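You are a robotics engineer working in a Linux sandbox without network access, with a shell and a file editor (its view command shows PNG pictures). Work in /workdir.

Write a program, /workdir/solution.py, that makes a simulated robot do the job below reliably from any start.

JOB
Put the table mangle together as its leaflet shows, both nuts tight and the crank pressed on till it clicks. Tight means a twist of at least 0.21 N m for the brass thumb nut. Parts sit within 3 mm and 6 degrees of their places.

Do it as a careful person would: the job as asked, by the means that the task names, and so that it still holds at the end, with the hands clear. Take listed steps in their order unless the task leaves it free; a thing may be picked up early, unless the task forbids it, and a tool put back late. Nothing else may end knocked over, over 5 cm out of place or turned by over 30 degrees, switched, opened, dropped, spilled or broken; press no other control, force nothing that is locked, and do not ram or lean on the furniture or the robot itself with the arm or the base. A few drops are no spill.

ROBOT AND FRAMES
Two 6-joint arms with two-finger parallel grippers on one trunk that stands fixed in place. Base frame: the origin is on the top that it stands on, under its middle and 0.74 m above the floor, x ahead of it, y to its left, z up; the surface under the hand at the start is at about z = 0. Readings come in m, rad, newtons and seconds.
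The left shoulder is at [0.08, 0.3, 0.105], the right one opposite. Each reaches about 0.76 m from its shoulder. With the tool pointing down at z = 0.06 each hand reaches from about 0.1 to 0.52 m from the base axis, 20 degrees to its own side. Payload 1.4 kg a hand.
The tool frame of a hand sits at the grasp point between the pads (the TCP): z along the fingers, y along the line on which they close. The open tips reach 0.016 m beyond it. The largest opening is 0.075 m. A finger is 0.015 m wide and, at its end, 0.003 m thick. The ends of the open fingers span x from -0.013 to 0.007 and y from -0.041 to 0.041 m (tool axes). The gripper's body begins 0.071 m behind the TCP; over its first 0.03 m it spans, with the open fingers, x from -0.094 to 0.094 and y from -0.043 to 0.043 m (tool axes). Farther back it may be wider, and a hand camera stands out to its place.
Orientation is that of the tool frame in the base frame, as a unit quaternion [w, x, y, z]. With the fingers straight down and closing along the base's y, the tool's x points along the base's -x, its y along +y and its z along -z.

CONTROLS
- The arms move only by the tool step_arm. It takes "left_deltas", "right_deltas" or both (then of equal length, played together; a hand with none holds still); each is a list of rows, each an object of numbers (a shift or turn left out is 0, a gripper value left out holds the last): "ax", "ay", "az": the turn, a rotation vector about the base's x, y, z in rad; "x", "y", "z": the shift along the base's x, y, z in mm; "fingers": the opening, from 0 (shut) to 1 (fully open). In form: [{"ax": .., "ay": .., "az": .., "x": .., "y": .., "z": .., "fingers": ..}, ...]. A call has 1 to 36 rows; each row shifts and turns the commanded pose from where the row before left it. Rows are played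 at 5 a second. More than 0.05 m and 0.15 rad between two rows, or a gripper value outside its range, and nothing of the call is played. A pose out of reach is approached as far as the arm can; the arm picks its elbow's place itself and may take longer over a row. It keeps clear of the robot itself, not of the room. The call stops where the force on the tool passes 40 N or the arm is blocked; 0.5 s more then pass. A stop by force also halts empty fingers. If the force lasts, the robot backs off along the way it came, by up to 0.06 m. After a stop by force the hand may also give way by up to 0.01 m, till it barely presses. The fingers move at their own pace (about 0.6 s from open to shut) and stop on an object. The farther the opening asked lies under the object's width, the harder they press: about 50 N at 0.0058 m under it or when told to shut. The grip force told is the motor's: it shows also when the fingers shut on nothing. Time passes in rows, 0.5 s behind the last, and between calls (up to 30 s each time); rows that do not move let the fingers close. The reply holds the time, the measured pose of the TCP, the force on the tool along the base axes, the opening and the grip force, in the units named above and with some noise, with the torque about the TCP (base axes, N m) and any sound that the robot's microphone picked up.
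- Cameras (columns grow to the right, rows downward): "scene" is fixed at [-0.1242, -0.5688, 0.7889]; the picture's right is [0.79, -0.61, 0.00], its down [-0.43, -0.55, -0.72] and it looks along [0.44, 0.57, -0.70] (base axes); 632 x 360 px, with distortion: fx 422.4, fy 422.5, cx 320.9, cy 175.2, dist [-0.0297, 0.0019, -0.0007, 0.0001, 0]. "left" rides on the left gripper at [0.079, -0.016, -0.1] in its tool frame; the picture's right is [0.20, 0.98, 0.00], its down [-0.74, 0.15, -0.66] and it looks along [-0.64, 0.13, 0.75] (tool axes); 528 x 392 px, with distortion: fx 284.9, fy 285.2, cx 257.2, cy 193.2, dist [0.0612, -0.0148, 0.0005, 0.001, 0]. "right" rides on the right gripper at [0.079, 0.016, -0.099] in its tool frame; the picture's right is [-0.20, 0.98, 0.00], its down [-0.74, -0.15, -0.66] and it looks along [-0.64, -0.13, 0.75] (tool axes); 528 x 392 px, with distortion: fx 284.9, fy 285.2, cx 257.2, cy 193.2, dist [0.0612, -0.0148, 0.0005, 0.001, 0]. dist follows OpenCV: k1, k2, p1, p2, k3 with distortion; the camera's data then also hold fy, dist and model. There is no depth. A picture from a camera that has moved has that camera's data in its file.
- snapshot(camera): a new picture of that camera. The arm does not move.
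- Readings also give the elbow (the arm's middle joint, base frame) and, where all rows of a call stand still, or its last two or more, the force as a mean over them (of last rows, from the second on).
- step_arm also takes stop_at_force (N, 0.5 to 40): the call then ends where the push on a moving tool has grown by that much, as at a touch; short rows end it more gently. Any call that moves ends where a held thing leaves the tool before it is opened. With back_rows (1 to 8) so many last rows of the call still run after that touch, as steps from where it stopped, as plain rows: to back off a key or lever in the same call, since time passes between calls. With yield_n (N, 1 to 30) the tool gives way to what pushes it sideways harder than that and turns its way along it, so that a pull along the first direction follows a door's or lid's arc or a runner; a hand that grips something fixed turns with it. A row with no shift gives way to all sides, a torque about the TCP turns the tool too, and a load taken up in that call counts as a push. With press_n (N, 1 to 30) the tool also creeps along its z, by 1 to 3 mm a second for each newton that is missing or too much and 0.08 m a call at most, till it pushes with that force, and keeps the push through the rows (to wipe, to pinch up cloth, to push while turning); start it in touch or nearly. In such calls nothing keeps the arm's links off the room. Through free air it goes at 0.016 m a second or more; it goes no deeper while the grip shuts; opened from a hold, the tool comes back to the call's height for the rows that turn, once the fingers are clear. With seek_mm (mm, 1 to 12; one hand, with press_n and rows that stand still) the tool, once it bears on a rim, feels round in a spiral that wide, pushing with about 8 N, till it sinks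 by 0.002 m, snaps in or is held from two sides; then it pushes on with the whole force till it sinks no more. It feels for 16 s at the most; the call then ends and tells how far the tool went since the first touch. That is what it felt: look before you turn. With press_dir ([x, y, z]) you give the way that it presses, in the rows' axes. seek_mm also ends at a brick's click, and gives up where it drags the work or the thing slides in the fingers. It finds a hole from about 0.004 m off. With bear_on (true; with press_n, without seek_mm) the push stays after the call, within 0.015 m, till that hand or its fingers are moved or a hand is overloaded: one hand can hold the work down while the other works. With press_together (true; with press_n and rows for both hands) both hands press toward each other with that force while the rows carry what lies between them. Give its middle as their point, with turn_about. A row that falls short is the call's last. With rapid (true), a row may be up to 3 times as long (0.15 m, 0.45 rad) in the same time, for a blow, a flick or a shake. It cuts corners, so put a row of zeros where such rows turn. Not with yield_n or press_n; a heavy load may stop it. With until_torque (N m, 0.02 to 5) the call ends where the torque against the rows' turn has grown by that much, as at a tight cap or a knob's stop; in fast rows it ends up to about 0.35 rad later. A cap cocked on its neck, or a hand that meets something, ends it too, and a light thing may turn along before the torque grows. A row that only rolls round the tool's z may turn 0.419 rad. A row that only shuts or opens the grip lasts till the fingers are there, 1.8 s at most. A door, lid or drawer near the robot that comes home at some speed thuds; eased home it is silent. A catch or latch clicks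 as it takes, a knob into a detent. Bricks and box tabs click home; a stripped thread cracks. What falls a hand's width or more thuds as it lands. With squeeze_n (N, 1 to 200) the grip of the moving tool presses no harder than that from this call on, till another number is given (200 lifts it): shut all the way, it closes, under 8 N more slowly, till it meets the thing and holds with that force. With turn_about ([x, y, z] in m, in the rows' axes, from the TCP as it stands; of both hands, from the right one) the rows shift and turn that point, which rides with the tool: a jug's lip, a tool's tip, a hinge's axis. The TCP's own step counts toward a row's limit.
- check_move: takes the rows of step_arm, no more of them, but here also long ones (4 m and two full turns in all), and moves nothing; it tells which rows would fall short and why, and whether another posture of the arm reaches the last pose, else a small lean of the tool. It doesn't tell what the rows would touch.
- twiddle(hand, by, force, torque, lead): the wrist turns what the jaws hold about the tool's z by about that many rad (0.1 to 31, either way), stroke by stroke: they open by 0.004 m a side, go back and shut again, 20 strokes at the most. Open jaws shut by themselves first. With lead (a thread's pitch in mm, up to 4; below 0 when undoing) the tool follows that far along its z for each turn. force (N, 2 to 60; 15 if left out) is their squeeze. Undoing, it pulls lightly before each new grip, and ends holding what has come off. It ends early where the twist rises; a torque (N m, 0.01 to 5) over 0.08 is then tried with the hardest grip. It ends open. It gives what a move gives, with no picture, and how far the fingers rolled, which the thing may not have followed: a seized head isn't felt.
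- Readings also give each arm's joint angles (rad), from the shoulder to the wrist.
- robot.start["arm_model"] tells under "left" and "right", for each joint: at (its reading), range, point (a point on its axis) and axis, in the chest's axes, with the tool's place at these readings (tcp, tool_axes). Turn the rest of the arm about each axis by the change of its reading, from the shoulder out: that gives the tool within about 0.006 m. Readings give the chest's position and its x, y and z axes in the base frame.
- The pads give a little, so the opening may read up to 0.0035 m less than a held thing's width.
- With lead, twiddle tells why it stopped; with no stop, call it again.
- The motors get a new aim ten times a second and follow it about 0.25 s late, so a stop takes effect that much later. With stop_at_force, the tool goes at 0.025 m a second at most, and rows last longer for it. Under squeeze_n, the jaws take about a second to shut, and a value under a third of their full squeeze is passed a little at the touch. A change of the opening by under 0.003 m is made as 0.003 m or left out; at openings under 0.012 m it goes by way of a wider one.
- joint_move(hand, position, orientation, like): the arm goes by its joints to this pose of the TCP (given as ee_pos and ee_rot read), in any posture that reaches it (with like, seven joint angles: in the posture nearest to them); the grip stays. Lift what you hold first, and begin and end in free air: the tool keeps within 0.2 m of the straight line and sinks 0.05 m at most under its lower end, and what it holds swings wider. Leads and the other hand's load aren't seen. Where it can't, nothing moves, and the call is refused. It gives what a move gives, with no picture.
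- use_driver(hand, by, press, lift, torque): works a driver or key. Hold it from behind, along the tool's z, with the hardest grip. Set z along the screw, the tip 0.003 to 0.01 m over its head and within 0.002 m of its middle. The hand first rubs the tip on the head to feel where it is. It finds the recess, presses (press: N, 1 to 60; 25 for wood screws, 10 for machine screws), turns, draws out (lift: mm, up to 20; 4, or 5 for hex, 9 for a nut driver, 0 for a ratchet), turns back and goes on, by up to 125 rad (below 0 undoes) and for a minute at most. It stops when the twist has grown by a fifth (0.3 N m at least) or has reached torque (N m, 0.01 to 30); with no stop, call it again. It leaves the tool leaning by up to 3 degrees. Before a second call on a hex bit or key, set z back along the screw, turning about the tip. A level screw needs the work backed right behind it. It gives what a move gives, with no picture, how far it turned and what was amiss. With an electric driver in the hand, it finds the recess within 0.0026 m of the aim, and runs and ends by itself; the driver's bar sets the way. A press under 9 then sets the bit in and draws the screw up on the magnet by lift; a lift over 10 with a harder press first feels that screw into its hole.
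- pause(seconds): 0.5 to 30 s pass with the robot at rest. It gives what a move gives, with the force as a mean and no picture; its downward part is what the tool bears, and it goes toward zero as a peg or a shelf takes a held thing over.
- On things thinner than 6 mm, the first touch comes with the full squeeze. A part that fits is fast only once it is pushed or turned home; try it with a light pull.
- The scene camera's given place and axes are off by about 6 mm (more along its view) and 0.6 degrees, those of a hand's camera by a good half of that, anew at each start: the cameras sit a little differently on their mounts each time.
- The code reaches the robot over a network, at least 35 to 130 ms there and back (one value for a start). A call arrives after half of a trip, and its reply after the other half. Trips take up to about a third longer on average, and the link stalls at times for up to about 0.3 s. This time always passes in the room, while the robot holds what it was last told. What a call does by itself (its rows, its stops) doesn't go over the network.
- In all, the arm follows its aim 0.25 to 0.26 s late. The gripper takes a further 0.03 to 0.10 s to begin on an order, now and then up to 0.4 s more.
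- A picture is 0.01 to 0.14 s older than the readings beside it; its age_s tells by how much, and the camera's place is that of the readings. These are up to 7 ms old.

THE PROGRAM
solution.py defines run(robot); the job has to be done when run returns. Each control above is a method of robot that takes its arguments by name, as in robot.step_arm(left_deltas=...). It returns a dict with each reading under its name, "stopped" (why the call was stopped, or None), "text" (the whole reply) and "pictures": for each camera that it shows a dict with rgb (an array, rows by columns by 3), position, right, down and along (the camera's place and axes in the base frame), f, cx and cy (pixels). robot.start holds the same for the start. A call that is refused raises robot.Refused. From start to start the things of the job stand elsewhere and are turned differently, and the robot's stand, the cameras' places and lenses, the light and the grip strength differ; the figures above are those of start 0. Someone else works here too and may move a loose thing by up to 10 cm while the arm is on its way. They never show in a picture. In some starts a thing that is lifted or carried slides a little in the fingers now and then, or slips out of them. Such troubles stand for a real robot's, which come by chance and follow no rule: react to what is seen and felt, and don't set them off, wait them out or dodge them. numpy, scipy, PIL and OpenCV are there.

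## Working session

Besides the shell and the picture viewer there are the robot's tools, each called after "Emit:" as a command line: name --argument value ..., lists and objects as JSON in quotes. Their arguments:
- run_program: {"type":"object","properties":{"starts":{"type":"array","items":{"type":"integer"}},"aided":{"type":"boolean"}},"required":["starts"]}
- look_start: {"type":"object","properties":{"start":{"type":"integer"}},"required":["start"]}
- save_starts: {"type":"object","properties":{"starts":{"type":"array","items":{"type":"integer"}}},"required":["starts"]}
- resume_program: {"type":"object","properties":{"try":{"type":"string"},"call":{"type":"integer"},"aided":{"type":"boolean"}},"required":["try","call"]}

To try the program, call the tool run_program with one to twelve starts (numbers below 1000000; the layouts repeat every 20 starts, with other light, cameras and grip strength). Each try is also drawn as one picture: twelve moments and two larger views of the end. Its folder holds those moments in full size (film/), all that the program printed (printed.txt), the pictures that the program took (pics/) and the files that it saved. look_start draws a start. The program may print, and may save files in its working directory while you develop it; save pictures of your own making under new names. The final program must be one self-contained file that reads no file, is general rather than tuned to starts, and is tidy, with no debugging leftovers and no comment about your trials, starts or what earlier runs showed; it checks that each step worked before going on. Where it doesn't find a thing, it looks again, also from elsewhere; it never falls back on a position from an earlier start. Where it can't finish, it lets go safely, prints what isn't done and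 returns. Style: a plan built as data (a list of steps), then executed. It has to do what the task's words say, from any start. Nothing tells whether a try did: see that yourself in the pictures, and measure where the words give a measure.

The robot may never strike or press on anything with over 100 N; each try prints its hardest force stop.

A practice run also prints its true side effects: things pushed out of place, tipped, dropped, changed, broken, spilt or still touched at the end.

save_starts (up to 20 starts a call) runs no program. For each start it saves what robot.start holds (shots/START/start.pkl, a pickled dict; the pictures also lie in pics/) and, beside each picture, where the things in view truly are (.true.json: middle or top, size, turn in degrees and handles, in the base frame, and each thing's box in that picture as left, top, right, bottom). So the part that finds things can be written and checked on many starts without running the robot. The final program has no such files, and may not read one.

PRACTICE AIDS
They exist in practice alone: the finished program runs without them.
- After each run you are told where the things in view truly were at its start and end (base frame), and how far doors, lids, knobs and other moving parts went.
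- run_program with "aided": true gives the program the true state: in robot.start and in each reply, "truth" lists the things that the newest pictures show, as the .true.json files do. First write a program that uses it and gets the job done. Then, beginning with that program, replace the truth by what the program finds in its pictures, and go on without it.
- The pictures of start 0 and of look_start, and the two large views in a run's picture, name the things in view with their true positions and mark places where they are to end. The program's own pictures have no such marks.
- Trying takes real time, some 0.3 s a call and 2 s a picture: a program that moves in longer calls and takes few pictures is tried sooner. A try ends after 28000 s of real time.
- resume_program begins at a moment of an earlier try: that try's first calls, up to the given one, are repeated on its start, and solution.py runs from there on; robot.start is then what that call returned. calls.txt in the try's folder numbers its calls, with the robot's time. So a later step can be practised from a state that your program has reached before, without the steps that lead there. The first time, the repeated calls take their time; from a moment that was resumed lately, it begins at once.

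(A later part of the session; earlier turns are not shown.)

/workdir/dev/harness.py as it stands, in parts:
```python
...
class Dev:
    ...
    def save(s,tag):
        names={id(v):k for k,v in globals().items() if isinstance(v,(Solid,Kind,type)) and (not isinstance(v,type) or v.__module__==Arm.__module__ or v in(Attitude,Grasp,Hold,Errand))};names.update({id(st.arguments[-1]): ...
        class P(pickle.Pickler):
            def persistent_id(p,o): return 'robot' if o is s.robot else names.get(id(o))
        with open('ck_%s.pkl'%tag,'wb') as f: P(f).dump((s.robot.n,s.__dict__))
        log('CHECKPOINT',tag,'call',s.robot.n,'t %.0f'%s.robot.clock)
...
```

View /workdir/runs/035_start616/film.png

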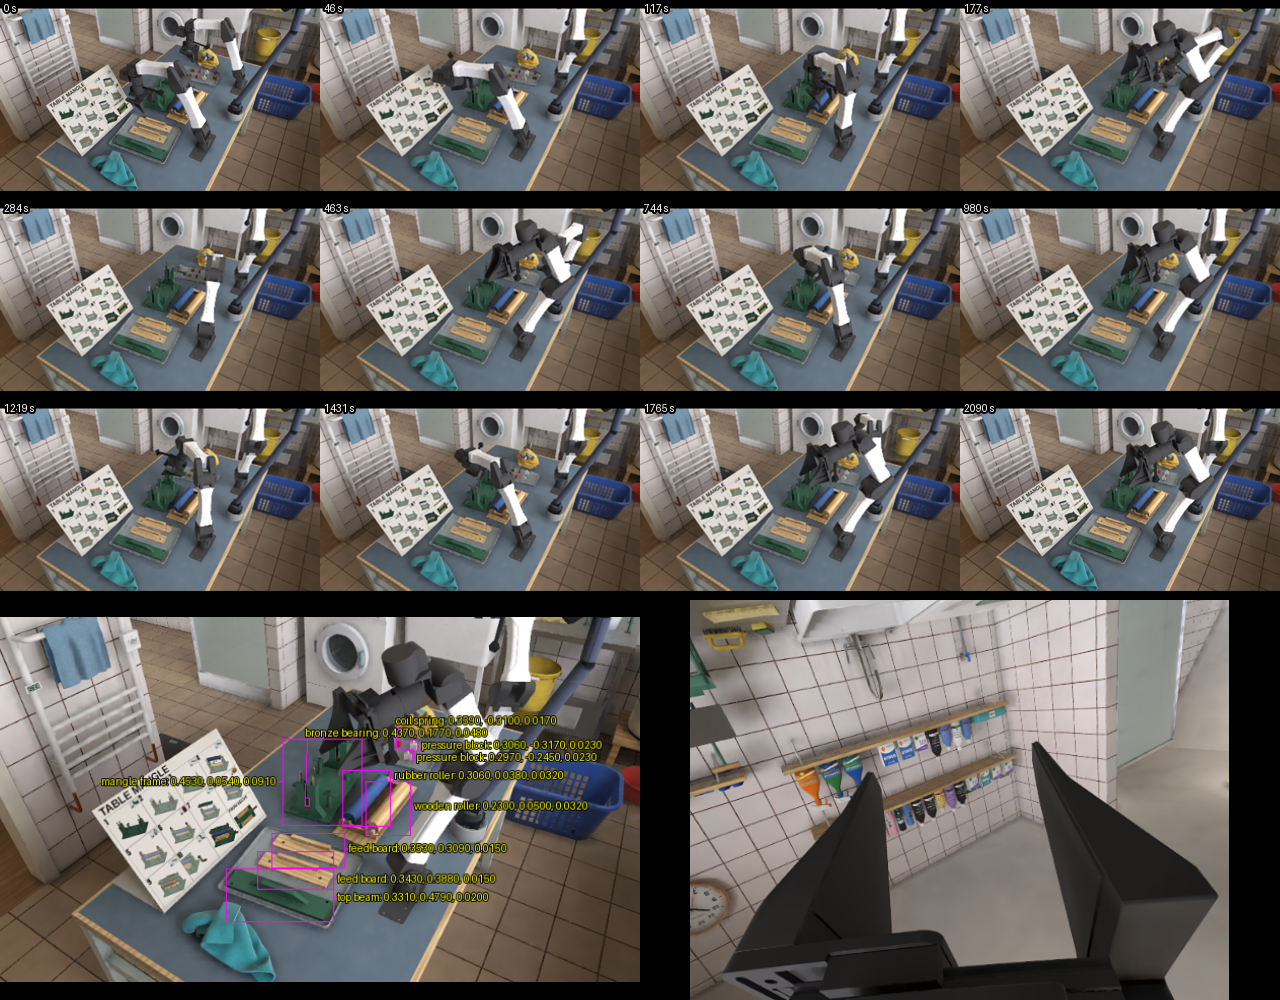

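```bash
cd /workdir && cat src/80_handling.py
```

```text
# ----------------------------------------------------------------------------
# Handling parts
# ----------------------------------------------------------------------------

SLIDING = sigmas((1.5, 0.1, 1.5), (0.2, 2.5, 0.2))
RETREAT = shift(z=-45)
NUDGE = 45.0
# A feed board with one end on the roller rest's lugs leaves room for a hand that comes in low.
RAMP, RAMP_Y = shift(z=22.7) @ turn(X, -9.6 * DEG), 40.3
Errand = namedtuple("Errand", "part seat hand index")
PECKS = [(0, 0), (0, 0), (1, 0), (-1, 0), (0, 1), (0, -1), (1, 1), (-1, -1), (1, -1), (-1, 1)]


def seated_doubt(seat):
    return sigmas(0.7 + 2.8 * np.abs(seat.out), (2, 2 + 6 * abs(seat.out[1]), 2))


def sits(part, seat):
    """Is a part as near to its seat as the eye can tell? It cannot be too deep, and a crank may swing."""
    home = part.kind.nearest(seat.pose, part.local)
    off = apply(part.local, part.kind.middle) - apply(home, part.kind.middle)
    if part.kind is CRANKS:
        return (part.local - home)[:3, 3] @ seat.out < 9 and part.local[1, 1] > math.cos(12 * DEG)
    worst = max(off @ seat.out, np.linalg.norm(np.cross(off, seat.out)))
    return worst < 3.2 and apart(part.local, home)[1] < 6.5 * DEG


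class Fitter(Finder):
    """Picks parts up, passes them on and puts them into their seats."""

    def __init__(self, robot, kinds):
        super().__init__(robot, kinds)
        self.errand, self.uneven = None, []

    def pick(self, part, hold):
        arm, grasp, kind = hold.arm, hold.grasp, part.kind
        self.park(self.other(arm))
        self.travel(arm, hold.joints[-1], hold.gap)

        def tool(height):
            return raised(arm, kind.nearest(part.placed(), hold.pose) @ grasp.tool, height)

        arm.escape = arm.placed()
        for height in (22, 3, 0):
            seen = self.look(arm, part)
            distance, angle = apart(tool(0), hold.pose @ grasp.tool)
            if (not seen and height > 0) or distance > 10 or angle > 15 * DEG:
                raise Trouble(f"the {part.name} is not where it was")
            self.straight(arm, tool(height))
        if self.settle(arm, tool(0), 0.7) > 3:
            raise Trouble(f"the fingers do not get round the {part.name}")
        part.in_the_open = False
        part.local = kind.nearest(part.placed(), hold.pose)
        self.grip(arm, part, grasp)
        self.shift_weight(arm, kind.weight)
        self.straight(arm, raised(arm, arm.placed(), LIFT), 5)
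        arm.escape = None
        self.check_load(arm)

    def grip(self, arm, part, grasp):
        """Shut the fingers on a part, which turns and moves into the middle between the pads."""
        self.set_fingers(arm, 0, squeeze_n=part.kind.squeeze)
        if not -4.5 < arm.gap - grasp.width < 2.5:
            self.set_fingers(arm, max(arm.gap + 6, grasp.width + OPENING))
            raise Trouble(f"the fingers did not close on the {part.name} as they should")
        off = as_motion(relative(arm, part) @ grasp.tool) * (1, 0, 1, 0, 1, 0)
        self.suppose(part, arm, motion(off) @ inverse(grasp.tool), sigmas((1.5, 0.25, 1.5), (0.6, 3, 0.6)))
        arm.load, arm.grasp, part.upset = part, grasp, False

    def shift_weight(self, arm, weight):
        """Take a load's weight on or off, without moving the tool."""
        point, change = apply(arm.load.local, arm.load.kind.middle), weight - arm.weight
        arm.bear(weight, point)
        if abs(change) > 1:
            leads = np.outer(np.linspace(-0.75, 0, 4), arm.lead(arm.joints, change * Z, point))
            self.play(arm, [arm.joints] * 4, free=False, leads=leads)

    def check_load(self, arm):
        if arm.gap < arm.grasp.width - 5:
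            raise Dropped(f"the {arm.load.name} has slipped out")
        self.belief.widen(arm.load, arm.load.wobble(SLIDING))
        self.look(arm, arm.load)

    def release(self, arm, parent, pose, sigma, opening=7):
        self.shift_weight(arm, 0)
        part, arm.load = arm.load, None
        self.set_fingers(arm, arm.gap + opening)
        self.suppose(part, parent, pose, sigma)

    def seating(self, hold, seat, distance):
        """The tool's pose that has the held part at a distance from its seat, leaning no more than it must."""
        arm, frame = hold.arm, self.frame.placed()
        chosen, most, onward = seat.attitudes[hold.attitude]
        grip = inverse(frame @ chosen) @ hold.pose
        grip = arm.load.kind.nearest(np.eye(4), grip) @ inverse(arm.load.local)
        ahead = frame @ shift(*distance * seat.out)
        for pose, cost, _ in seat.attitudes:
            if cost < most and not len(onward):
                joints = arm.solve(ahead @ pose @ grip)
                if arm.room(joints) > 0.025 and self.space(arm).clearance(joints, arm.gap) > 1.5:
                    return ahead @ pose @ grip
        return ahead @ chosen @ grip

    def work_in(self, arm, tool, out):
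        """Push the tool toward a pose, circling once if it sticks; tells how far it is still short of it."""
        u, v = across(out)
        self.straight(arm, tool, 2, free=False)
        self.note('work', arm, tool)
        if (arm.placed() - tool)[:3, 3] @ out > 3:
            angles = np.linspace(0, 4 * math.pi, 17)[1:]
            steps = [3.5 * math.sin(angle / 4) * (math.cos(angle) * u + math.sin(angle) * v) for angle in angles]
            self.play(arm, arm.solve(np.array([shift(*step) @ tool for step in steps])), free=False)
            self.note('work', arm, tool)
        return (arm.placed() - tool)[:3, 3] @ out

    def enter(self, hold, seat):
        """Bring the held part into its seat; returns the arms that have it in sight."""
        arm, part, axes = hold.arm, hold.arm.load, self.frame.placed()[:3, :3]
        out = axes @ seat.out
        self.make_room(arm)
        self.travel(arm, arm.solve(self.seating(hold, seat, seat.hover)))
        arm.escape = arm.placed()
        self.check_load(arm)
        high = min(seat.entry + 12, seat.hover)
        self.straight(arm, self.seating(hold, seat, high))
        self.look(arm, part)
        tools = [self.seating(hold, seat, distance) for distance in spread(seat.release, seat.hover, 35)]
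        onward = [shift(*axes @ step) @ tools[0] for step in seat.attitudes[hold.attitude].onward]
        coming = arm.solve(np.array([*tools, *onward, *(tool @ RETREAT for tool in onward[-1:])]))
        coming = coming[np.isfinite(coming).all(1)]
        watchers = [arm, self.other(arm)] if self.view(self.other(arm), part, coming=coming) else [arm]
        bumps = 0
        for aside in PECKS:
            if arm.room(arm.solve(self.seating(hold, seat, seat.entry))) < 0.01:
                raise Trouble(f"the {part.name} has turned too far in the fingers")
            for distance in (high, seat.entry + 5):
                self.straight(arm, self.seating(hold, seat, distance))
                for watcher in watchers:
                    self.look(watcher, part)
            offset = shift(*seat.play * np.dot(aside, across(out)))
            above = offset @ self.seating(hold, seat, seat.entry + 3)
            self.straight(arm, above)
            self.settle(arm, above, 0.7, 3, out)
            self.note('above', arm, above)
            if (arm.placed() - above)[:3, 3] @ out > 6:
                bumps += 1
                if bumps > 1:
                    break
                self.belief.widen(part, part.straying())
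                continue
            for distance in spread(seat.entry - 6, min(seat.release, seat.entry - 6), 12):
                short = self.work_in(arm, offset @ self.seating(hold, seat, distance), out)
                if short > 3:
                    break
            if distance + short < seat.enough + 1:
                return watchers
            self.belief.widen(part, part.wobble(SLIDING))
        raise Trouble(f"the {part.name} does not go in")

    def let_down(self, arm, seat):
        """Lower a crank that is on its shaft by the handle, which turns between the pads, till it hangs."""
        frame, start = self.frame.placed(), arm.placed()
        angle = as_motion(inverse(seat.pose) @ relative(self.frame, arm.load))[4]
        arc = np.array([apply(frame @ seat.pose @ turn(Y, step), HANDLE) for step in spread(angle, 0, 4 * DEG)])
        tools = np.array([shift(*step) @ start for step in arc - arc[0] + 2 * frame[:3, 1]])
        self.set_fingers(arm, 0, squeeze_n=6)
        self.play(arm, arm.solve(tools), free=False)
        self.note('down', arm, tools[-1])

    def insert(self, hold, seat):
        """Put the held part into its seat and let go; tells whether it was then seen."""
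        arm, part = hold.arm, hold.arm.load
        self.clicks = 0
        watchers = self.enter(hold, seat)
        for watcher in watchers:
            self.look(watcher, part)
        self.save_rel('in', part)
        if len(seat.attitudes[hold.attitude].onward):
            self.let_down(arm, seat)
            away = arm.placed() @ RETREAT
        else:
            away = self.seating(hold, seat, max(seat.hover, seat.release + 30))
            away = away if arm.room(arm.solve(away)) > 0.02 else self.seating(hold, seat, seat.hover)
        self.release(arm, self.frame, part.kind.nearest(seat.pose, relative(self.frame, part)), seated_doubt(seat))
        part.seat = seat
        self.straight(arm, away)
        arm.escape = None
        return any([self.look(watcher, part) for watcher in watchers])

    def confirm(self, part, seen):
        """Make sure by eye that a part sits in its seat; one that does not counts as loose again."""
        seat, taken, amiss = part.seat, {hand: [] for hand in SIDE}, []
        nearer = self.nearer_arm(apply(self.frame.placed(), seat.pose[:3, 3]) - 0.5 * self.frame.local[:3, 3])
        for arm in (None, nearer, self.other(nearer), nearer, self.other(nearer)):
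            if arm is not None:
                self.suppose(part, self.frame, part.kind.nearest(seat.pose, part.local), seated_doubt(seat))
                self.park(self.other(arm))
                seen = self.inspect(arm, part, taken[arm.name])
                taken[arm.name].append(arm.joints)
            self.save_rel('seat %s' % seen, part)
            if seen and sits(part, seat):
                self.suppose(part, self.frame, part.kind.nearest(seat.pose, part.local), sigmas(0.7, 1))
                return
            if seen:
                amiss.append(part.placed())
            if len(amiss) == 3:
                break
        part.seat, part.upset = None, True
        self.suppose(part, None, amiss[-1] if amiss else part.placed(), sigmas(2, 3))
        if not amiss:
            self.miss(part)
        raise Trouble(f"the {part.name} does not sit in its place")

    def put_down(self, arm, hold):
        part, leaning = arm.load, hold.pose @ hold.grasp.tool @ arm.load.local
        pose = shift(z=bottom(part.kind, hold.pose) - bottom(part.kind, leaning)) @ leaning

        def tool(height):
            return raised(arm, pose @ inverse(part.local), height)

        self.make_room(arm)
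        self.travel(arm, arm.solve(tool(LIFT)))
        arm.escape = arm.placed()
        self.check_load(arm)
        self.straight(arm, tool(10))
        self.settle(arm, tool(8), 0.8, 3)
        self.straight(arm, tool(-2), 2, free=False)
        short = (arm.placed() - tool(0))[2, 3]
        if short > 5.5 + self.attempt:
            self.uneven.append(apply(hold.pose, part.kind.middle)[:2])
            raise Trouble(f"there is something under the {part.name}")
        self.release(arm, None, hold.pose, sigmas((1.5, 1.5, 0.4), (0.2, 0.2, 2)), 12)
        self.straight(arm, raised(arm, arm.placed(), LIFT))
        arm.escape, part.in_the_open, part.upset = None, True, short > 5.5 or apart(pose, hold.pose)[1] > 4 * DEG
        self.look(arm, part)

    def holder(self, part):
        """The number of the arm that holds a part and that of the grasp most like the present one, or None."""
        for hand, arm in enumerate(self.arms.values()):
            if arm.load is part:
                gaps = np.array([apart(tool, inverse(part.local)) for tool in part.kind.tools])
                return hand, int((gaps @ (1, 40)).argmin())
        return None

    def picks(self, part):
        """For each arm, its holds on a lying part. If need be the fingers open less, and wedge two rollers apart."""
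        wary = 0 if part.in_the_open else 2.5
        grasps = dict(enumerate(grasp._replace(cost=grasp.cost + wary * grasp.swivels) for grasp in part.kind.grasps))
        rollers = [other for other in self.parts if other.kind in ROLLERS and not other.seat and other in self.things]
        for opening, yielding in [(OPENING, [part]), (NARROW, [part])] + [(NARROW, rollers)] * (part in rollers):
            spaces = [self.space(arm, yielding, parked=True) for arm in self.arms.values()]
            for space in spaces:
                space.zones += [ROLLER_CORE.moved(other.placed()) for other in yielding if other is not part]
            found = [lifting_holds(space, part.kind, grasps, part.placed(), 0, opening) for space in spaces]
            if any(found) or not part.upset:
                break
        return found

    def plan_moves(self, part, seat):
        """The first pair of holds on a part's cheapest way to its seat, and whether that pair gets it there."""
        kind, count, held = part.kind, len(part.kind.grasps), self.holder(part)
        spaces = [self.space(arm, (part,), parked=True) for arm in self.arms.values()]
        grasps = [dict(enumerate(kind.grasps)) for _ in spaces]
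        picks = [{}, {}] if held else self.picks(part)
        if held:
            picks[held[0]][held[1]] = Hold(0.0, part.parent)
            grasps[held[0]][held[1]] = part.parent.grasp._replace(tool=inverse(part.local))
        places = [seating_holds(space, kind, each, self.frame.placed(), seat) for space, each in zip(spaces, grasps)]
        first, last = (np.concatenate([hold_costs(kind, found) for found in ends]) + part.setbacks.ravel()
                       for ends in (picks, places))
        leans = np.kron(np.eye(2), kind.leans - UNFIT) + UNFIT
        cost, chain, stops = cheapest_chain(first, [], last, leans)
        if cost > (UNFIT - 1 if kind in ROLLERS else 1.5):
            poses, between = self.resting_places(part, spaces[0])
            checked = {}
            while True:
                cost, chain, stops = cheapest_chain(first, between, last, leans)
                open_ends = {(stops[k // 2], link // count) for k, link in enumerate(chain[1:])} - set(checked)
                if not open_ends:
                    break
                for stop, hand in open_ends:
                    row = between[stop, hand * count:(hand + 1) * count]
                    likely = {index: grasps[hand][index] for index in np.flatnonzero(row < UNFIT)}
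                    checked[stop, hand] = lifting_holds(spaces[hand], kind, likely, poses[stop])
                    row[:] = np.maximum(row, hold_costs(kind, checked[stop, hand]))
        if cost >= UNFIT:
            self.errand = Errand(part, seat, *held) if held else None
            raise Hemmed(f"no way to bring the {part.name} to its place")
        hand, index = divmod(chain[0], count)
        self.planned(cost, chain, stops, count, stops and poses, picks[hand][index], places[chain[-1] // count][chain[-1] % count])
        self.errand = Errand(part, seat, hand, index)
        place = checked[stops[0], hand][chain[1] % count] if stops else places[hand][index]
        return picks[hand][index], place, not stops

    def resting_places(self, part, space):
        """Poses in which a part can be put down to be taken anew, and the rough cost of each grasp there."""
        kind, poses, costs = part.kind, [], []
        for rest, spots in self.roller_places(kind) if kind in ROLLERS else self.flat_places(part, space):
            spots = spots[cdist(spots[:, :2, 3], [(np.inf, np.inf), *self.uneven]).min(1) > 30]
            poses += list(spots @ rest)
            detours = np.linalg.norm(spots[:, :3, 3] - part.middle, axis=1, keepdims=True) / 3000
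            costs.append(detours + np.hstack([rough_costs(arm, kind, rest, spots) for arm in self.arms.values()]))
        return poses, np.vstack(costs)

    def roller_places(self, kind):
        free = [pose @ shift(z=-22) for pose in self.cradles() if not self.clashes(kind, pose)]
        yield kind.rests[0], np.reshape(free, (-1, 4, 4))

    def flat_places(self, part, space):
        """For each way that a part can lie: level poses on the table, the roller rest or the frame with room for it."""
        kind, frame, rest = part.kind, self.frame.placed(), self.rest.placed()
        points = [point for point in self.ground.spots() if np.linalg.norm(point - frame[:3, 3]) < 520]
        points += [apply(frame, BASE_TOP * Z)]
        points += [apply(rest, (0, y, REST_TOP)) for y in (-60, 0, 60) if self.rest in self.things]
        upright = part.parent is None and kind.rests[0][2, :3] @ part.placed()[2, :3] > 0.9
        for lie in kind.rests[:1 if upright else 3]:
            spots = np.array([shift(*point) @ turn(Z, angle) for point in points for angle in kind.headings(lie, 22.5)])
            load = apply(spots @ lie, kind.load)
            free = space.tree.query(load + 22 * Z, distance_upper_bound=30)[0].min(1) > 18
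            if kind.size > 50:
                free &= (self.ground.flat_at(load) | (spots[:, 2, 3:] > 1)).all(1)
            yield lie, spots[free]
        if kind is BOARDS and self.rest in self.things:
            spots = np.array([rest @ turn(Z, end) @ shift(side * CRADLE_X, -RAMP_Y)
                              for end in (0, math.pi) for side in BOTH])
            yield from [(RAMP @ turn(Z, angle), spots) for angle in (0, math.pi)]

    def open_ways(self, part):
        """The level ways along which a lying part can be pushed, those that lead to the most room first."""
        kind, pose, ways = part.kind, part.placed(), []
        spaces = [self.space(arm, (part,), parked=True) for arm in self.arms.values()]
        some = dict(enumerate(kind.grasps[::5 if kind.order > 2 else 2]))
        for angle in np.arange(0, 360, 20) * DEG:
            way = turn(Z, angle)[:3, 0]
            swept = np.vstack([apply(pose, kind.load) + 5 * Z + distance * way for distance in spread(12, NUDGE, 10)])
            if all(thing.distance(swept).min() > 0 for thing in self.things if thing is not part):
                end = shift(*NUDGE * way) @ pose
                choice = sum(len(lifting_holds(space, kind, some, end)) for space in spaces)
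                room = spaces[0].tree.query(apply(end, kind.middle) + 30 * Z, distance_upper_bound=80)[0]
                ways.append((math.log(1 + choice) + min(room, 80) / 40 + DICE.uniform(0, 0.5), way))
        return [way for _, way in sorted(ways, key=lambda each: -each[0])]

    def plan_nudge(self, part):
        """An arm, the pose of its tool behind a part and the shift that pushes the part into the open."""
        points, floor = apply(part.placed(), part.kind.load), bottom(part.kind, part.placed())
        for way, arm in product(self.open_ways(part), self.arms.values()):
            offsets = (points - part.middle) * (1, 1, 0)
            behind = 13 - (offsets @ way)[np.linalg.norm(np.cross(offsets, way), axis=1) < 12].min(initial=0)
            tools, push = pokes(np.r_[(part.middle - behind * way)[:2], floor + 6], -Z), (NUDGE + 8) * way
            middles, ends = shift(*push / 2) @ tools, shift(*push) @ tools
            joints = arm.solve(np.array([raised(arm, tools, LIFT), tools, middles, ends, raised(arm, ends, LIFT)]))
            costs = strain(joints[1], arm.room(joints).min(0), tools) + 0.5 * (tools[:, :3, 0] @ way) ** 2
            rows = np.flatnonzero(costs < UNFIT)
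            for without, stages in (((), joints[:2]), ((part,), joints[2:])):
                space = self.space(arm, without, parked=True)
                for stage in stages:
                    rows = rows[space.clearance(stage[rows], 0, floor=floor) > 1.5] if len(rows) else rows
            if len(rows):
                return arm, tools[rows[costs[rows].argmin()]], push
        raise Trouble(f"the {part.name} can neither be taken nor pushed")

    def nudge(self, part):
        """Push a part that no hand can take to where there is more room round it."""
        arm, tool, push = self.plan_nudge(part)
        self.park(self.other(arm))
        self.travel(arm, arm.solve(raised(arm, tool, LIFT)), 0)
        arm.escape, expected = arm.placed(), part.middle
        self.look(arm, part)
        tool = shift(*part.middle - expected) @ tool
        self.straight(arm, tool, 5)
        self.settle(arm, tool, 1, 2)
        self.suppose(part, None, shift(*NUDGE * unit(push)) @ part.placed(), sigmas(8, 10))
        self.straight(arm, shift(*push) @ tool, 4, free=False)
        self.straight(arm, raised(arm, shift(*0.9 * push) @ tool, LIFT), free=False)
        arm.escape = None

    def bring(self, part, seat):
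        """Get a part into a hand that can put it into its seat; returns the hold there."""
        for move in range(14):
            if self.holder(part) is None and (move == 0 or part.upset):
                self.locate(part)
            try:
                pick, place, final = self.plan_moves(part, seat)
            except Hemmed:
                if part.upset and part.parent is None:
                    self.nudge(part)
                part.upset = True
                raise
            if pick.arm.load is None:
                self.pick(part, pick)
            elif final:
                return place
            else:
                self.put_down(pick.arm, place)
                self.errand = None
        raise Trouble("too many moves")

    def fit(self, kind, seat):
        """Put a part of a kind into a seat."""
        def fitness(part):
            span = np.linalg.norm(part.middle - apply(self.frame.placed(), seat.pose[:3, 3]))
            return part.seat is not seat, self.holder(part) is None, part.tries // 2, part not in self.things, span

        part = min((part for part in self.parts if part.kind is kind and part.seat in (None, seat)), key=fitness)
        part.tries += 1
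        self.confirm(part, part.seat is None and self.insert(self.bring(part, seat), seat))
        self.errand = None

    def recover(self, dropped):
        """After a trouble: take stock of what the hands hold, and back them out into free air."""
        for arm in self.arms.values():
            part = arm.load
            if part is not None and (dropped or arm.gap < arm.grasp.width - 5):
                arm.load = None
                arm.bear(0.0, np.zeros(3))
                self.lose(part)
                self.set_fingers(arm, arm.grasp.width + 6)
            if arm.escape is not None:
                escape, arm.escape = arm.escape, None
                if arm.load is None and arm.gap > 3:
                    self.set_fingers(arm, arm.gap + 5)
                self.straight(arm, escape, free=False)
            self.unwedge(arm)
        if self.errand is not None:
            part, _, hand, index = self.errand
            gaps = np.array([apart(tool, part.kind.tools[index]) for tool in part.kind.tools])
            part.setbacks[hand] += 0.35 * np.exp(-gaps @ (0.1, 5))
            part.upset |= part.parent is None
            if self.holder(part) and part.setbacks[hand, index] > 0.6:
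                self.set_aside(part.parent)

    def unwedge(self, arm):
        """Raise a hand that has no room to move off in."""
        space, above = self.space(arm), raised(arm, arm.placed(), 25)
        if space.clearance(arm.joints, arm.gap, arm.burden) < 2 and arm.room(arm.solve(above)) > 0.02:
            before, after = space.clearance(np.array([arm.joints, arm.solve(above)]), arm.gap)
            if after >= min(before, 5):
                self.straight(arm, above, 4, free=False)

    def lose(self, part):
        """A part has fallen: into its seat if it was right over it, else to somewhere below."""
        pose, seat = relative(self.frame, part), self.errand.seat
        if np.linalg.norm(np.cross((pose - seat.pose)[:3, 3], seat.out)) < 8:
            self.suppose(part, self.frame, part.kind.nearest(seat.pose, pose), seated_doubt(seat))
            part.seat = seat
        else:
            self.suppose(part, None, part.placed(), sigmas(20, 20))
            self.miss(part)

    def set_aside(self, arm):
        """Put down what a hand holds wherever there is room, if need be from just above."""
        part, (hand, index) = arm.load, self.holder(arm.load)
        space, grasps = self.space(arm), {index: arm.grasp._replace(tool=inverse(part.local))}
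        poses, costs = self.resting_places(part, space)
        stops = np.argsort(costs[:, hand * len(part.kind.grasps) + index], kind="stable")
        for height, stop in product((0, 8, 20), [*stops[:25], *DICE.permutation(stops)[:60]]):
            for hold in lifting_holds(space, part.kind, grasps, poses[stop], height).values():
                self.put_down(arm, hold)
                part.upset = True
                return
        raise Trouble(f"no room to put the {part.name} down")

    def withdraw(self):
        """Empty the hands and take them away from the work."""
        for arm in self.arms.values():
            if arm.load is not None:
                self.set_aside(arm)
        for arm in self.arms.values():
            self.make_room(arm)
        for arm in self.arms.values():
            self.park(arm)
```

```bash
cd /workdir && cat src/20_models.py src/90_plan.py
```

```text
# ----------------------------------------------------------------------------
# The mangle. The frame's origin is under its middle, y runs along the rollers
# to the left, x from the front board to the rear one.
# ----------------------------------------------------------------------------

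POST_Y, POST_TOP, STUD_X, STUD_TOP, PILLAR_TOP = 124.0, 122.6, 22.5, 182.0, 155.0
PIN_X, PIN_Y, SHELF_TOP, PIN_TOP = 48.0, 75.0, 66.6, 79.5
BASE_TOP, REST_TOP, CRADLE_X, CRADLE_Z = 14.0, 6.0, 38.0, 32.0
HANDLE = np.array([62.0, -55, 0])
BOTH = (-1, 1)


def frame_solid():
    top, bead = BASE_TOP, 6.5
    a, b = 77.7 - bead, 145.1 - bead
    pieces = [box((-a, a), (-b, b), (0, top), "green", True)]
    for s in BOTH:
        pieces += [Rod((s * a, -b, 8.9), (s * a, b, 8.9), bead, "green", True),
                   Rod((-a, s * b, 8.9), (a, s * b, 8.9), bead, "green", True),
                   box((-14.5, 14.5), (s * 112.3, s * 135.6), (top, 49), "green"),
                   Rod((-s * STUD_X, s * POST_Y, PILLAR_TOP), (-s * STUD_X, s * POST_Y, STUD_TOP), 2.7, "steel")]
        for t in BOTH:
            pillar, pin = np.array([t * STUD_X, s * POST_Y, 0]), np.array([t * PIN_X, s * PIN_Y, 0])
            pieces += [box((t * 14.5, t * 30.5), (s * 112.3, s * 135.6), (top, POST_TOP), "green"),
                       box((t * 6.7, t * 14.5), (s * 112.3, s * 115.4), (49, POST_TOP), "green"),
                       box((t * 6.7, t * 14.5), (s * 132.5, s * 135.6), (49, POST_TOP), "green"),
                       prism([(t * 30.5, top), (t * 56, top), (t * 30.5, 47)], (s * 112.3, s * 135.6), "green"),
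                       Rod(pillar + POST_TOP * Z, pillar + PILLAR_TOP * Z, 6.1, "steel"),
                       box((t * 32.1, t * 71.7), (s * 66.25, s * 83.75), (62.5, SHELF_TOP), "green"),
                       Rod(pin + SHELF_TOP * Z, pin + (PIN_TOP - 2) * Z, 3.7, "steel", True),
                       Rod(pin + (PIN_TOP - 2) * Z, pin + PIN_TOP * Z, 2.9, "steel"),
                       Rod(pin + top * Z, pin + 62.5 * Z, 6.85, "green", True)]
    return Solid(pieces, 3.5)


def notched(plain, open_side, colour):
    """A slide block from its plain face to the face with the shaft's notch."""
    deep = math.copysign(6.3, open_side - plain)
    floor, knee = open_side - deep, open_side - 0.62 * deep
    pieces = [box((-13.5, 13.5), (-7.5, 7.5), (plain, floor), colour)]
    for t in BOTH:
        pieces += [prism([(t * 13.5, floor), (t * 13.5, knee), (t * 4.7, knee), (t * 1.6, floor)], (-7.5, 7.5), colour),
                   prism([(t * 13.5, knee), (t * 13.5, open_side), (t * 6.3, open_side), (t * 4.7, knee)],
                         (-7.5, 7.5), colour)]
    return pieces


def roller_solid(colour, right_end, stub=()):
    return Solid([Rod(-110 * Y, 110 * Y, 22, colour), Rod(110 * Y, 140 * Y, 5.6, "steel"),
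                  Rod(-110 * Y, -right_end * Y, 5.6, "steel"), *stub], 3)


def beam_solid():
    rib = Hull([(x, s * y, z) for x in (-6.8, 6.8) for s in BOTH for y, z in ((84, 10), (45, 32))], "green")
    holes = [bore((-s * STUD_X, s * POST_Y, 10), Z, 3.5) for s in BOTH]
    return Solid([box((-30, 30), (-138, 138), (0, 10), "green"), rib, *holes], 3)


def board_solid():
    holes = [bore((-4, s * PIN_Y, 8), Z, 4.5) for s in BOTH]
    rib = box((13.5, 25), (-60, 60), (8, 22), "wood")
    return Solid([box((-25, 25), (-100, 100), (0, 8), "wood"), rib, *holes], 2.5)


def crank_solid():
    """The origin is the mouth of the bore, which opens toward y; the arm points along x."""
    ys = np.linspace(24, 76.5, 14)
    radii = np.interp((ys[1:] + ys[:-1]) / 2, (24, 40, 56, 68, 76.5), (7.3, 9.8, 11, 10.6, 6))
    handle = [Rod((62, -start, 0), (62, -end, 0), radius, "handle", blended=end < ys[-1])
              for start, end, radius in zip(ys, ys[1:], radii)]
    return Solid([Rod(0 * Y, -24 * Y, 11, "green"), box((0, 68), (-15.2, -24), (-6, 6), "green"),
                  bore(0 * Y, Y, 4.6), *handle], 1.8)


def rest_solid():
    rails = [box((-58.4, 58.4), (s * 119.2, s * 128.7), (6, 26), "wood") for s in BOTH]
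    lugs = [box((x - 3.8, x + 3.8), (s * 119.2, s * 128.7), (26, 36), "wood") for s in BOTH for x in (-49, -27, 27, 49)]
    return Solid([box((-62.7, 62.7), (-165, 165), (5.3, 6), "wood"), *rails, *lugs], 4)


FRAME, REST, BEAM, BOARD, CRANK = frame_solid(), rest_solid(), beam_solid(), board_solid(), crank_solid()
BEARING = Solid(notched(0, 24, "bronze"), 1.3)
BLOCK = Solid([*notched(26.5, 0, "white"), Rod(26.5 * Z, 35.8 * Z, 4.5, "white", True),
               Rod(35.8 * Z, 38 * Z, 3.1, "white")], 1.3)
SPRING = Solid([Rod(0.1 * Z, 25.9 * Z, 8.0, "red")], 1.0, outlined=True)
NUT = Solid([Rod(6 * Z, 16 * Z, 14, "brass"), Rod(0 * Z, 6 * Z, 7, "brass"), bore(16 * Z, Z, 3)], 1.5)
WOOD_ROLLER = roller_solid("wood", 140)
RUBBER_ROLLER = roller_solid("blue", 146, [Rod(-146 * Y, -162 * Y, 4, "steel")])
ROLLER_CORE = Rod(-110 * Y, 110 * Y, 13, "")
LADEN_REST = Solid(REST.pieces + [piece.moved(shift(-CRADLE_X, 0, CRADLE_Z)) for piece in WOOD_ROLLER.pieces], 4)


# ----------------------------------------------------------------------------
# The plan
# ----------------------------------------------------------------------------

ATTEMPTS = 14
MISHAPS = (Trouble, ValueError, LookupError)
RIGHT, LEFT, FRONT, REAR = -1, 1, -1, 1
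Step = namedtuple("Step", "title action arguments", defaults=((),))


def fitting(title, kind, seat):
    return Step("fit the " + title, Assembler.fit, (kind, seat))


def build_plan():
    """The steps in the leaflet's order."""
    nuts, crank = {"right": nut_seat(RIGHT), "left": nut_seat(LEFT)}, crank_seat()
    return [
        Step("fold the arms back", Assembler.fold_arms),
        Step("find the frame", Assembler.find_frame),
        Step("take the measure of the arms", Assembler.calibrate_arms),
        Step("find the parts", Assembler.survey),
        fitting("right bearing", BEARINGS, bearing_seat(RIGHT)),
        fitting("left bearing", BEARINGS, bearing_seat(LEFT)),
        fitting("wooden roller", WOOD_ROLLERS, roller_seat(WOOD_Z)),
        fitting("rubber roller", RUBBER_ROLLERS, roller_seat(RUBBER_Z)),
        fitting("right pressure block", BLOCKS, block_seat(RIGHT)),
        fitting("left pressure block", BLOCKS, block_seat(LEFT)),
        fitting("right spring", SPRINGS, spring_seat(RIGHT)),
        fitting("left spring", SPRINGS, spring_seat(LEFT)),
        fitting("top beam", BEAMS, beam_seat()),
        *[fitting(side + " nut", NUTS, seat) for side, seat in nuts.items()],
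        *[Step(f"tighten the {side} nut", Assembler.tighten, (seat,)) for side, seat in nuts.items()],
        fitting("front feed board", BOARDS, board_seat(FRONT)),
        fitting("rear feed board", BOARDS, board_seat(REAR)),
        fitting("crank", CRANKS, crank),
        Step("press the crank on", Assembler.press_crank, (crank,)),
    ]


def carry_out(assembler, step):
    """Try a step till it has worked; tells whether it did."""
    dropped = None
    for attempt in range(ATTEMPTS):
        assembler.attempt = attempt
        try:
            if dropped is not None:
                assembler.recover(dropped)
            step.action(assembler, *step.arguments)
            return True
        except MISHAPS as trouble:
            print(f"{step.title}: {trouble}")
            dropped = isinstance(trouble, Dropped)
    with suppress(*MISHAPS):
        assembler.recover(dropped)
    return False


def run(robot):
    plan = build_plan()
    assembler = Assembler(robot, [step.arguments[0] for step in plan if step.action is Assembler.fit])
    while plan and carry_out(assembler, plan[0]):
        plan.pop(0)
    carry_out(assembler, Step("take the hands away", Assembler.withdraw))
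    print("Not done: " + "; ".join(step.title for step in plan) if plan else "The mangle is put together.")
```

```bash
cd /workdir && python3 - <<'E'
import os,re
from PIL import Image, ImageDraw
d='runs/035_start616/pics'
fs=['290_right.png','295_right.png','299_right.png','300_left.png','302_right.png','303_left.png','311_right.png','312_left.png','315_right.png','316_left.png','320_left.png','324_right.png','329_left.png','331_left.png','334_left.png','336_left.png','339_left.png','343_right.png','347_left.png','349_left.png']
W=Image.new('RGB',(396*4,294*5))
for i,f in enumerate(fs):
    im=Image.open(os.path.join(d,f)).convert('RGB').resize((396,294))
    ImageDraw.Draw(im).text((5,5),f,fill=(255,255,0))
    W.paste(im,(396*(i%4),294*(i//4)))
W.save('/tmp/m616.png')
E
```

```text
(no output)
```

View /tmp/m616.png

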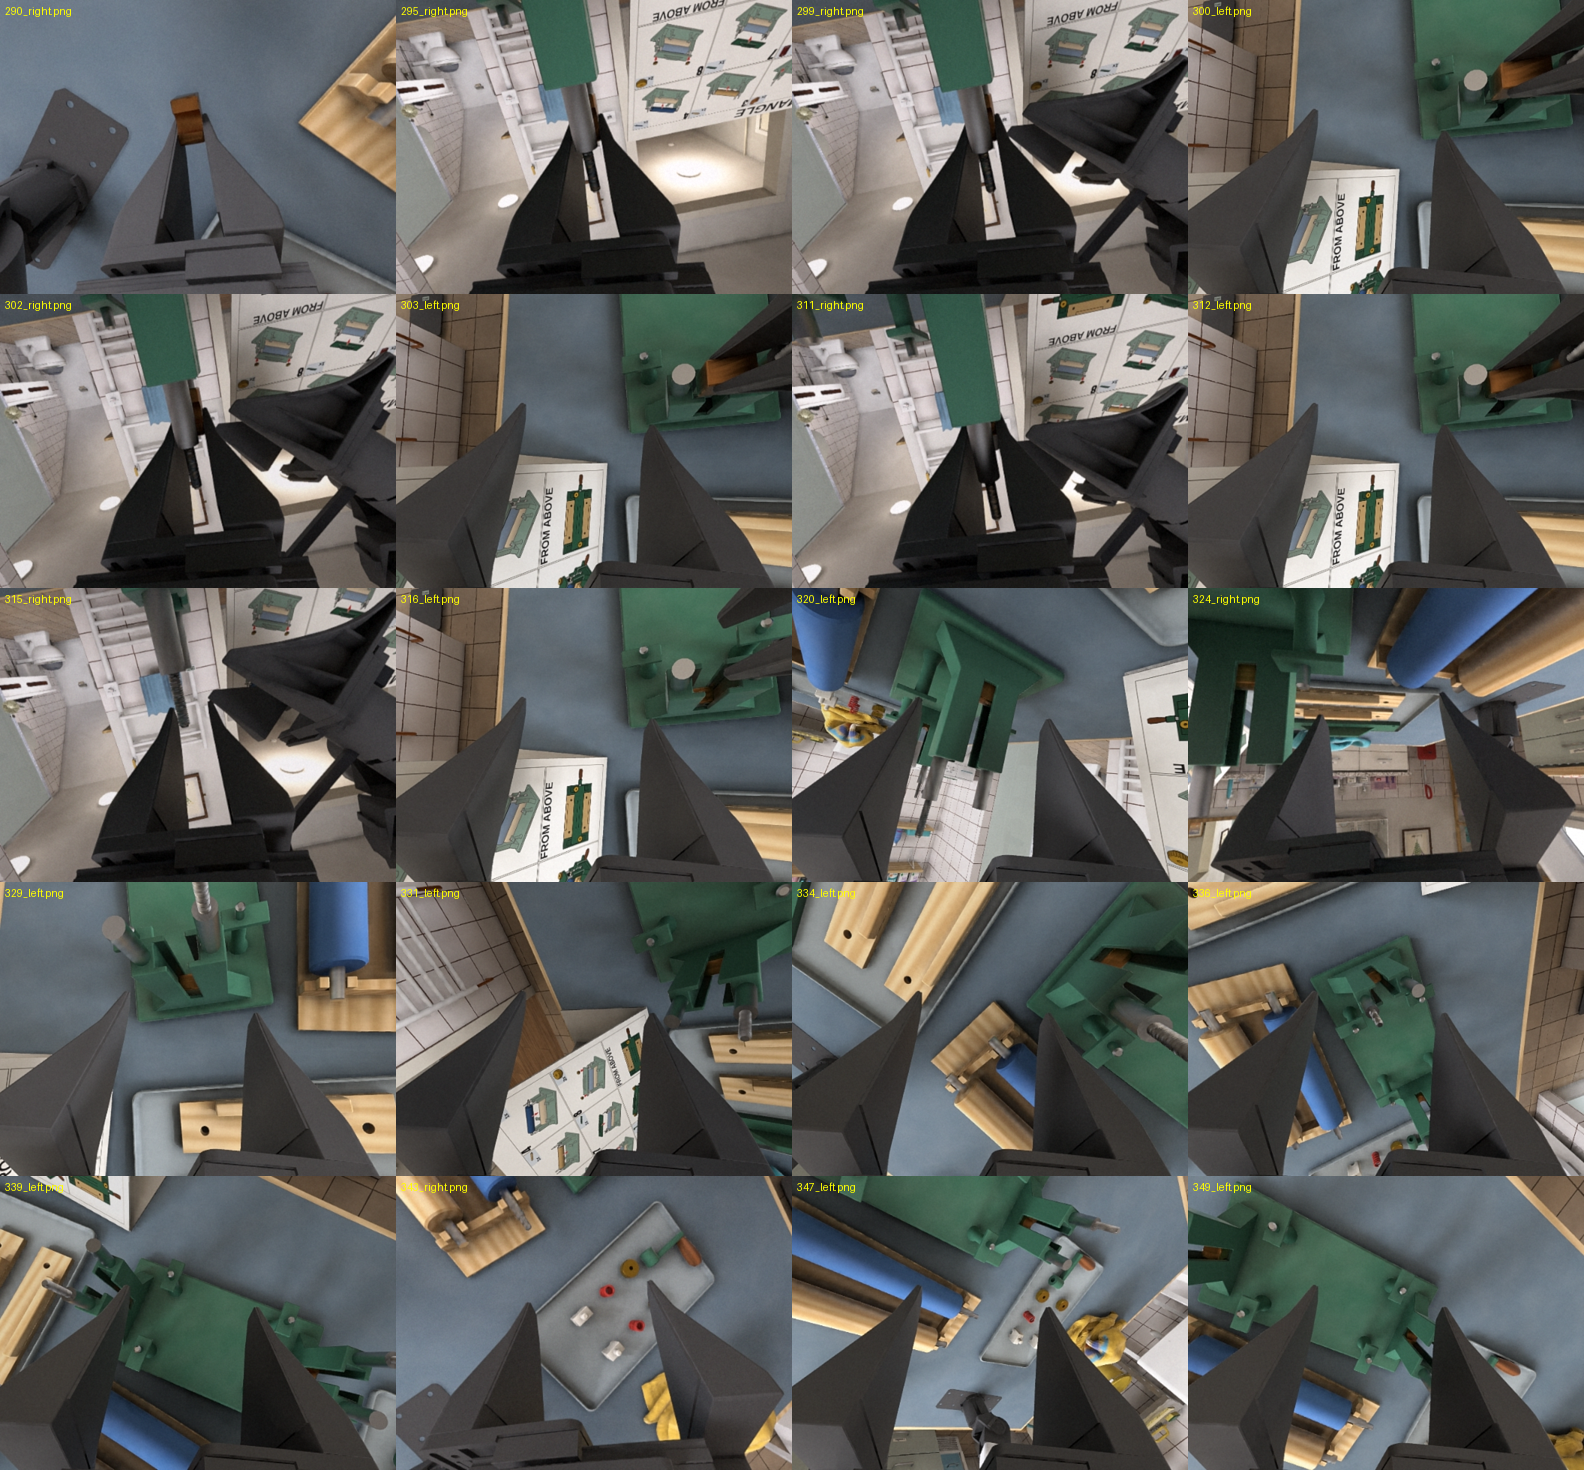

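```bash
cd /workdir && python3 - <<'E'
import os,re
from PIL import Image, ImageDraw
d='runs/035_start616/pics'
fs=[f for f in sorted(os.listdir(d),key=lambda f:int(f.split('_')[0])) if f.endswith('.png') and 147<=int(f.split('_')[0])<=292]
print(len(fs))
W=Image.new('RGB',(264*7,196*7))
for i,f in enumerate(fs[:49]):
    im=Image.open(os.path.join(d,f)).convert('RGB').crop((130,50,394,246))
    ImageDraw.Draw(im).text((5,5),f,fill=(255,255,0))
    W.paste(im,(264*(i%7),196*(i//7)))
W.save('/tmp/m616b.png')
E
```

```text
43
```

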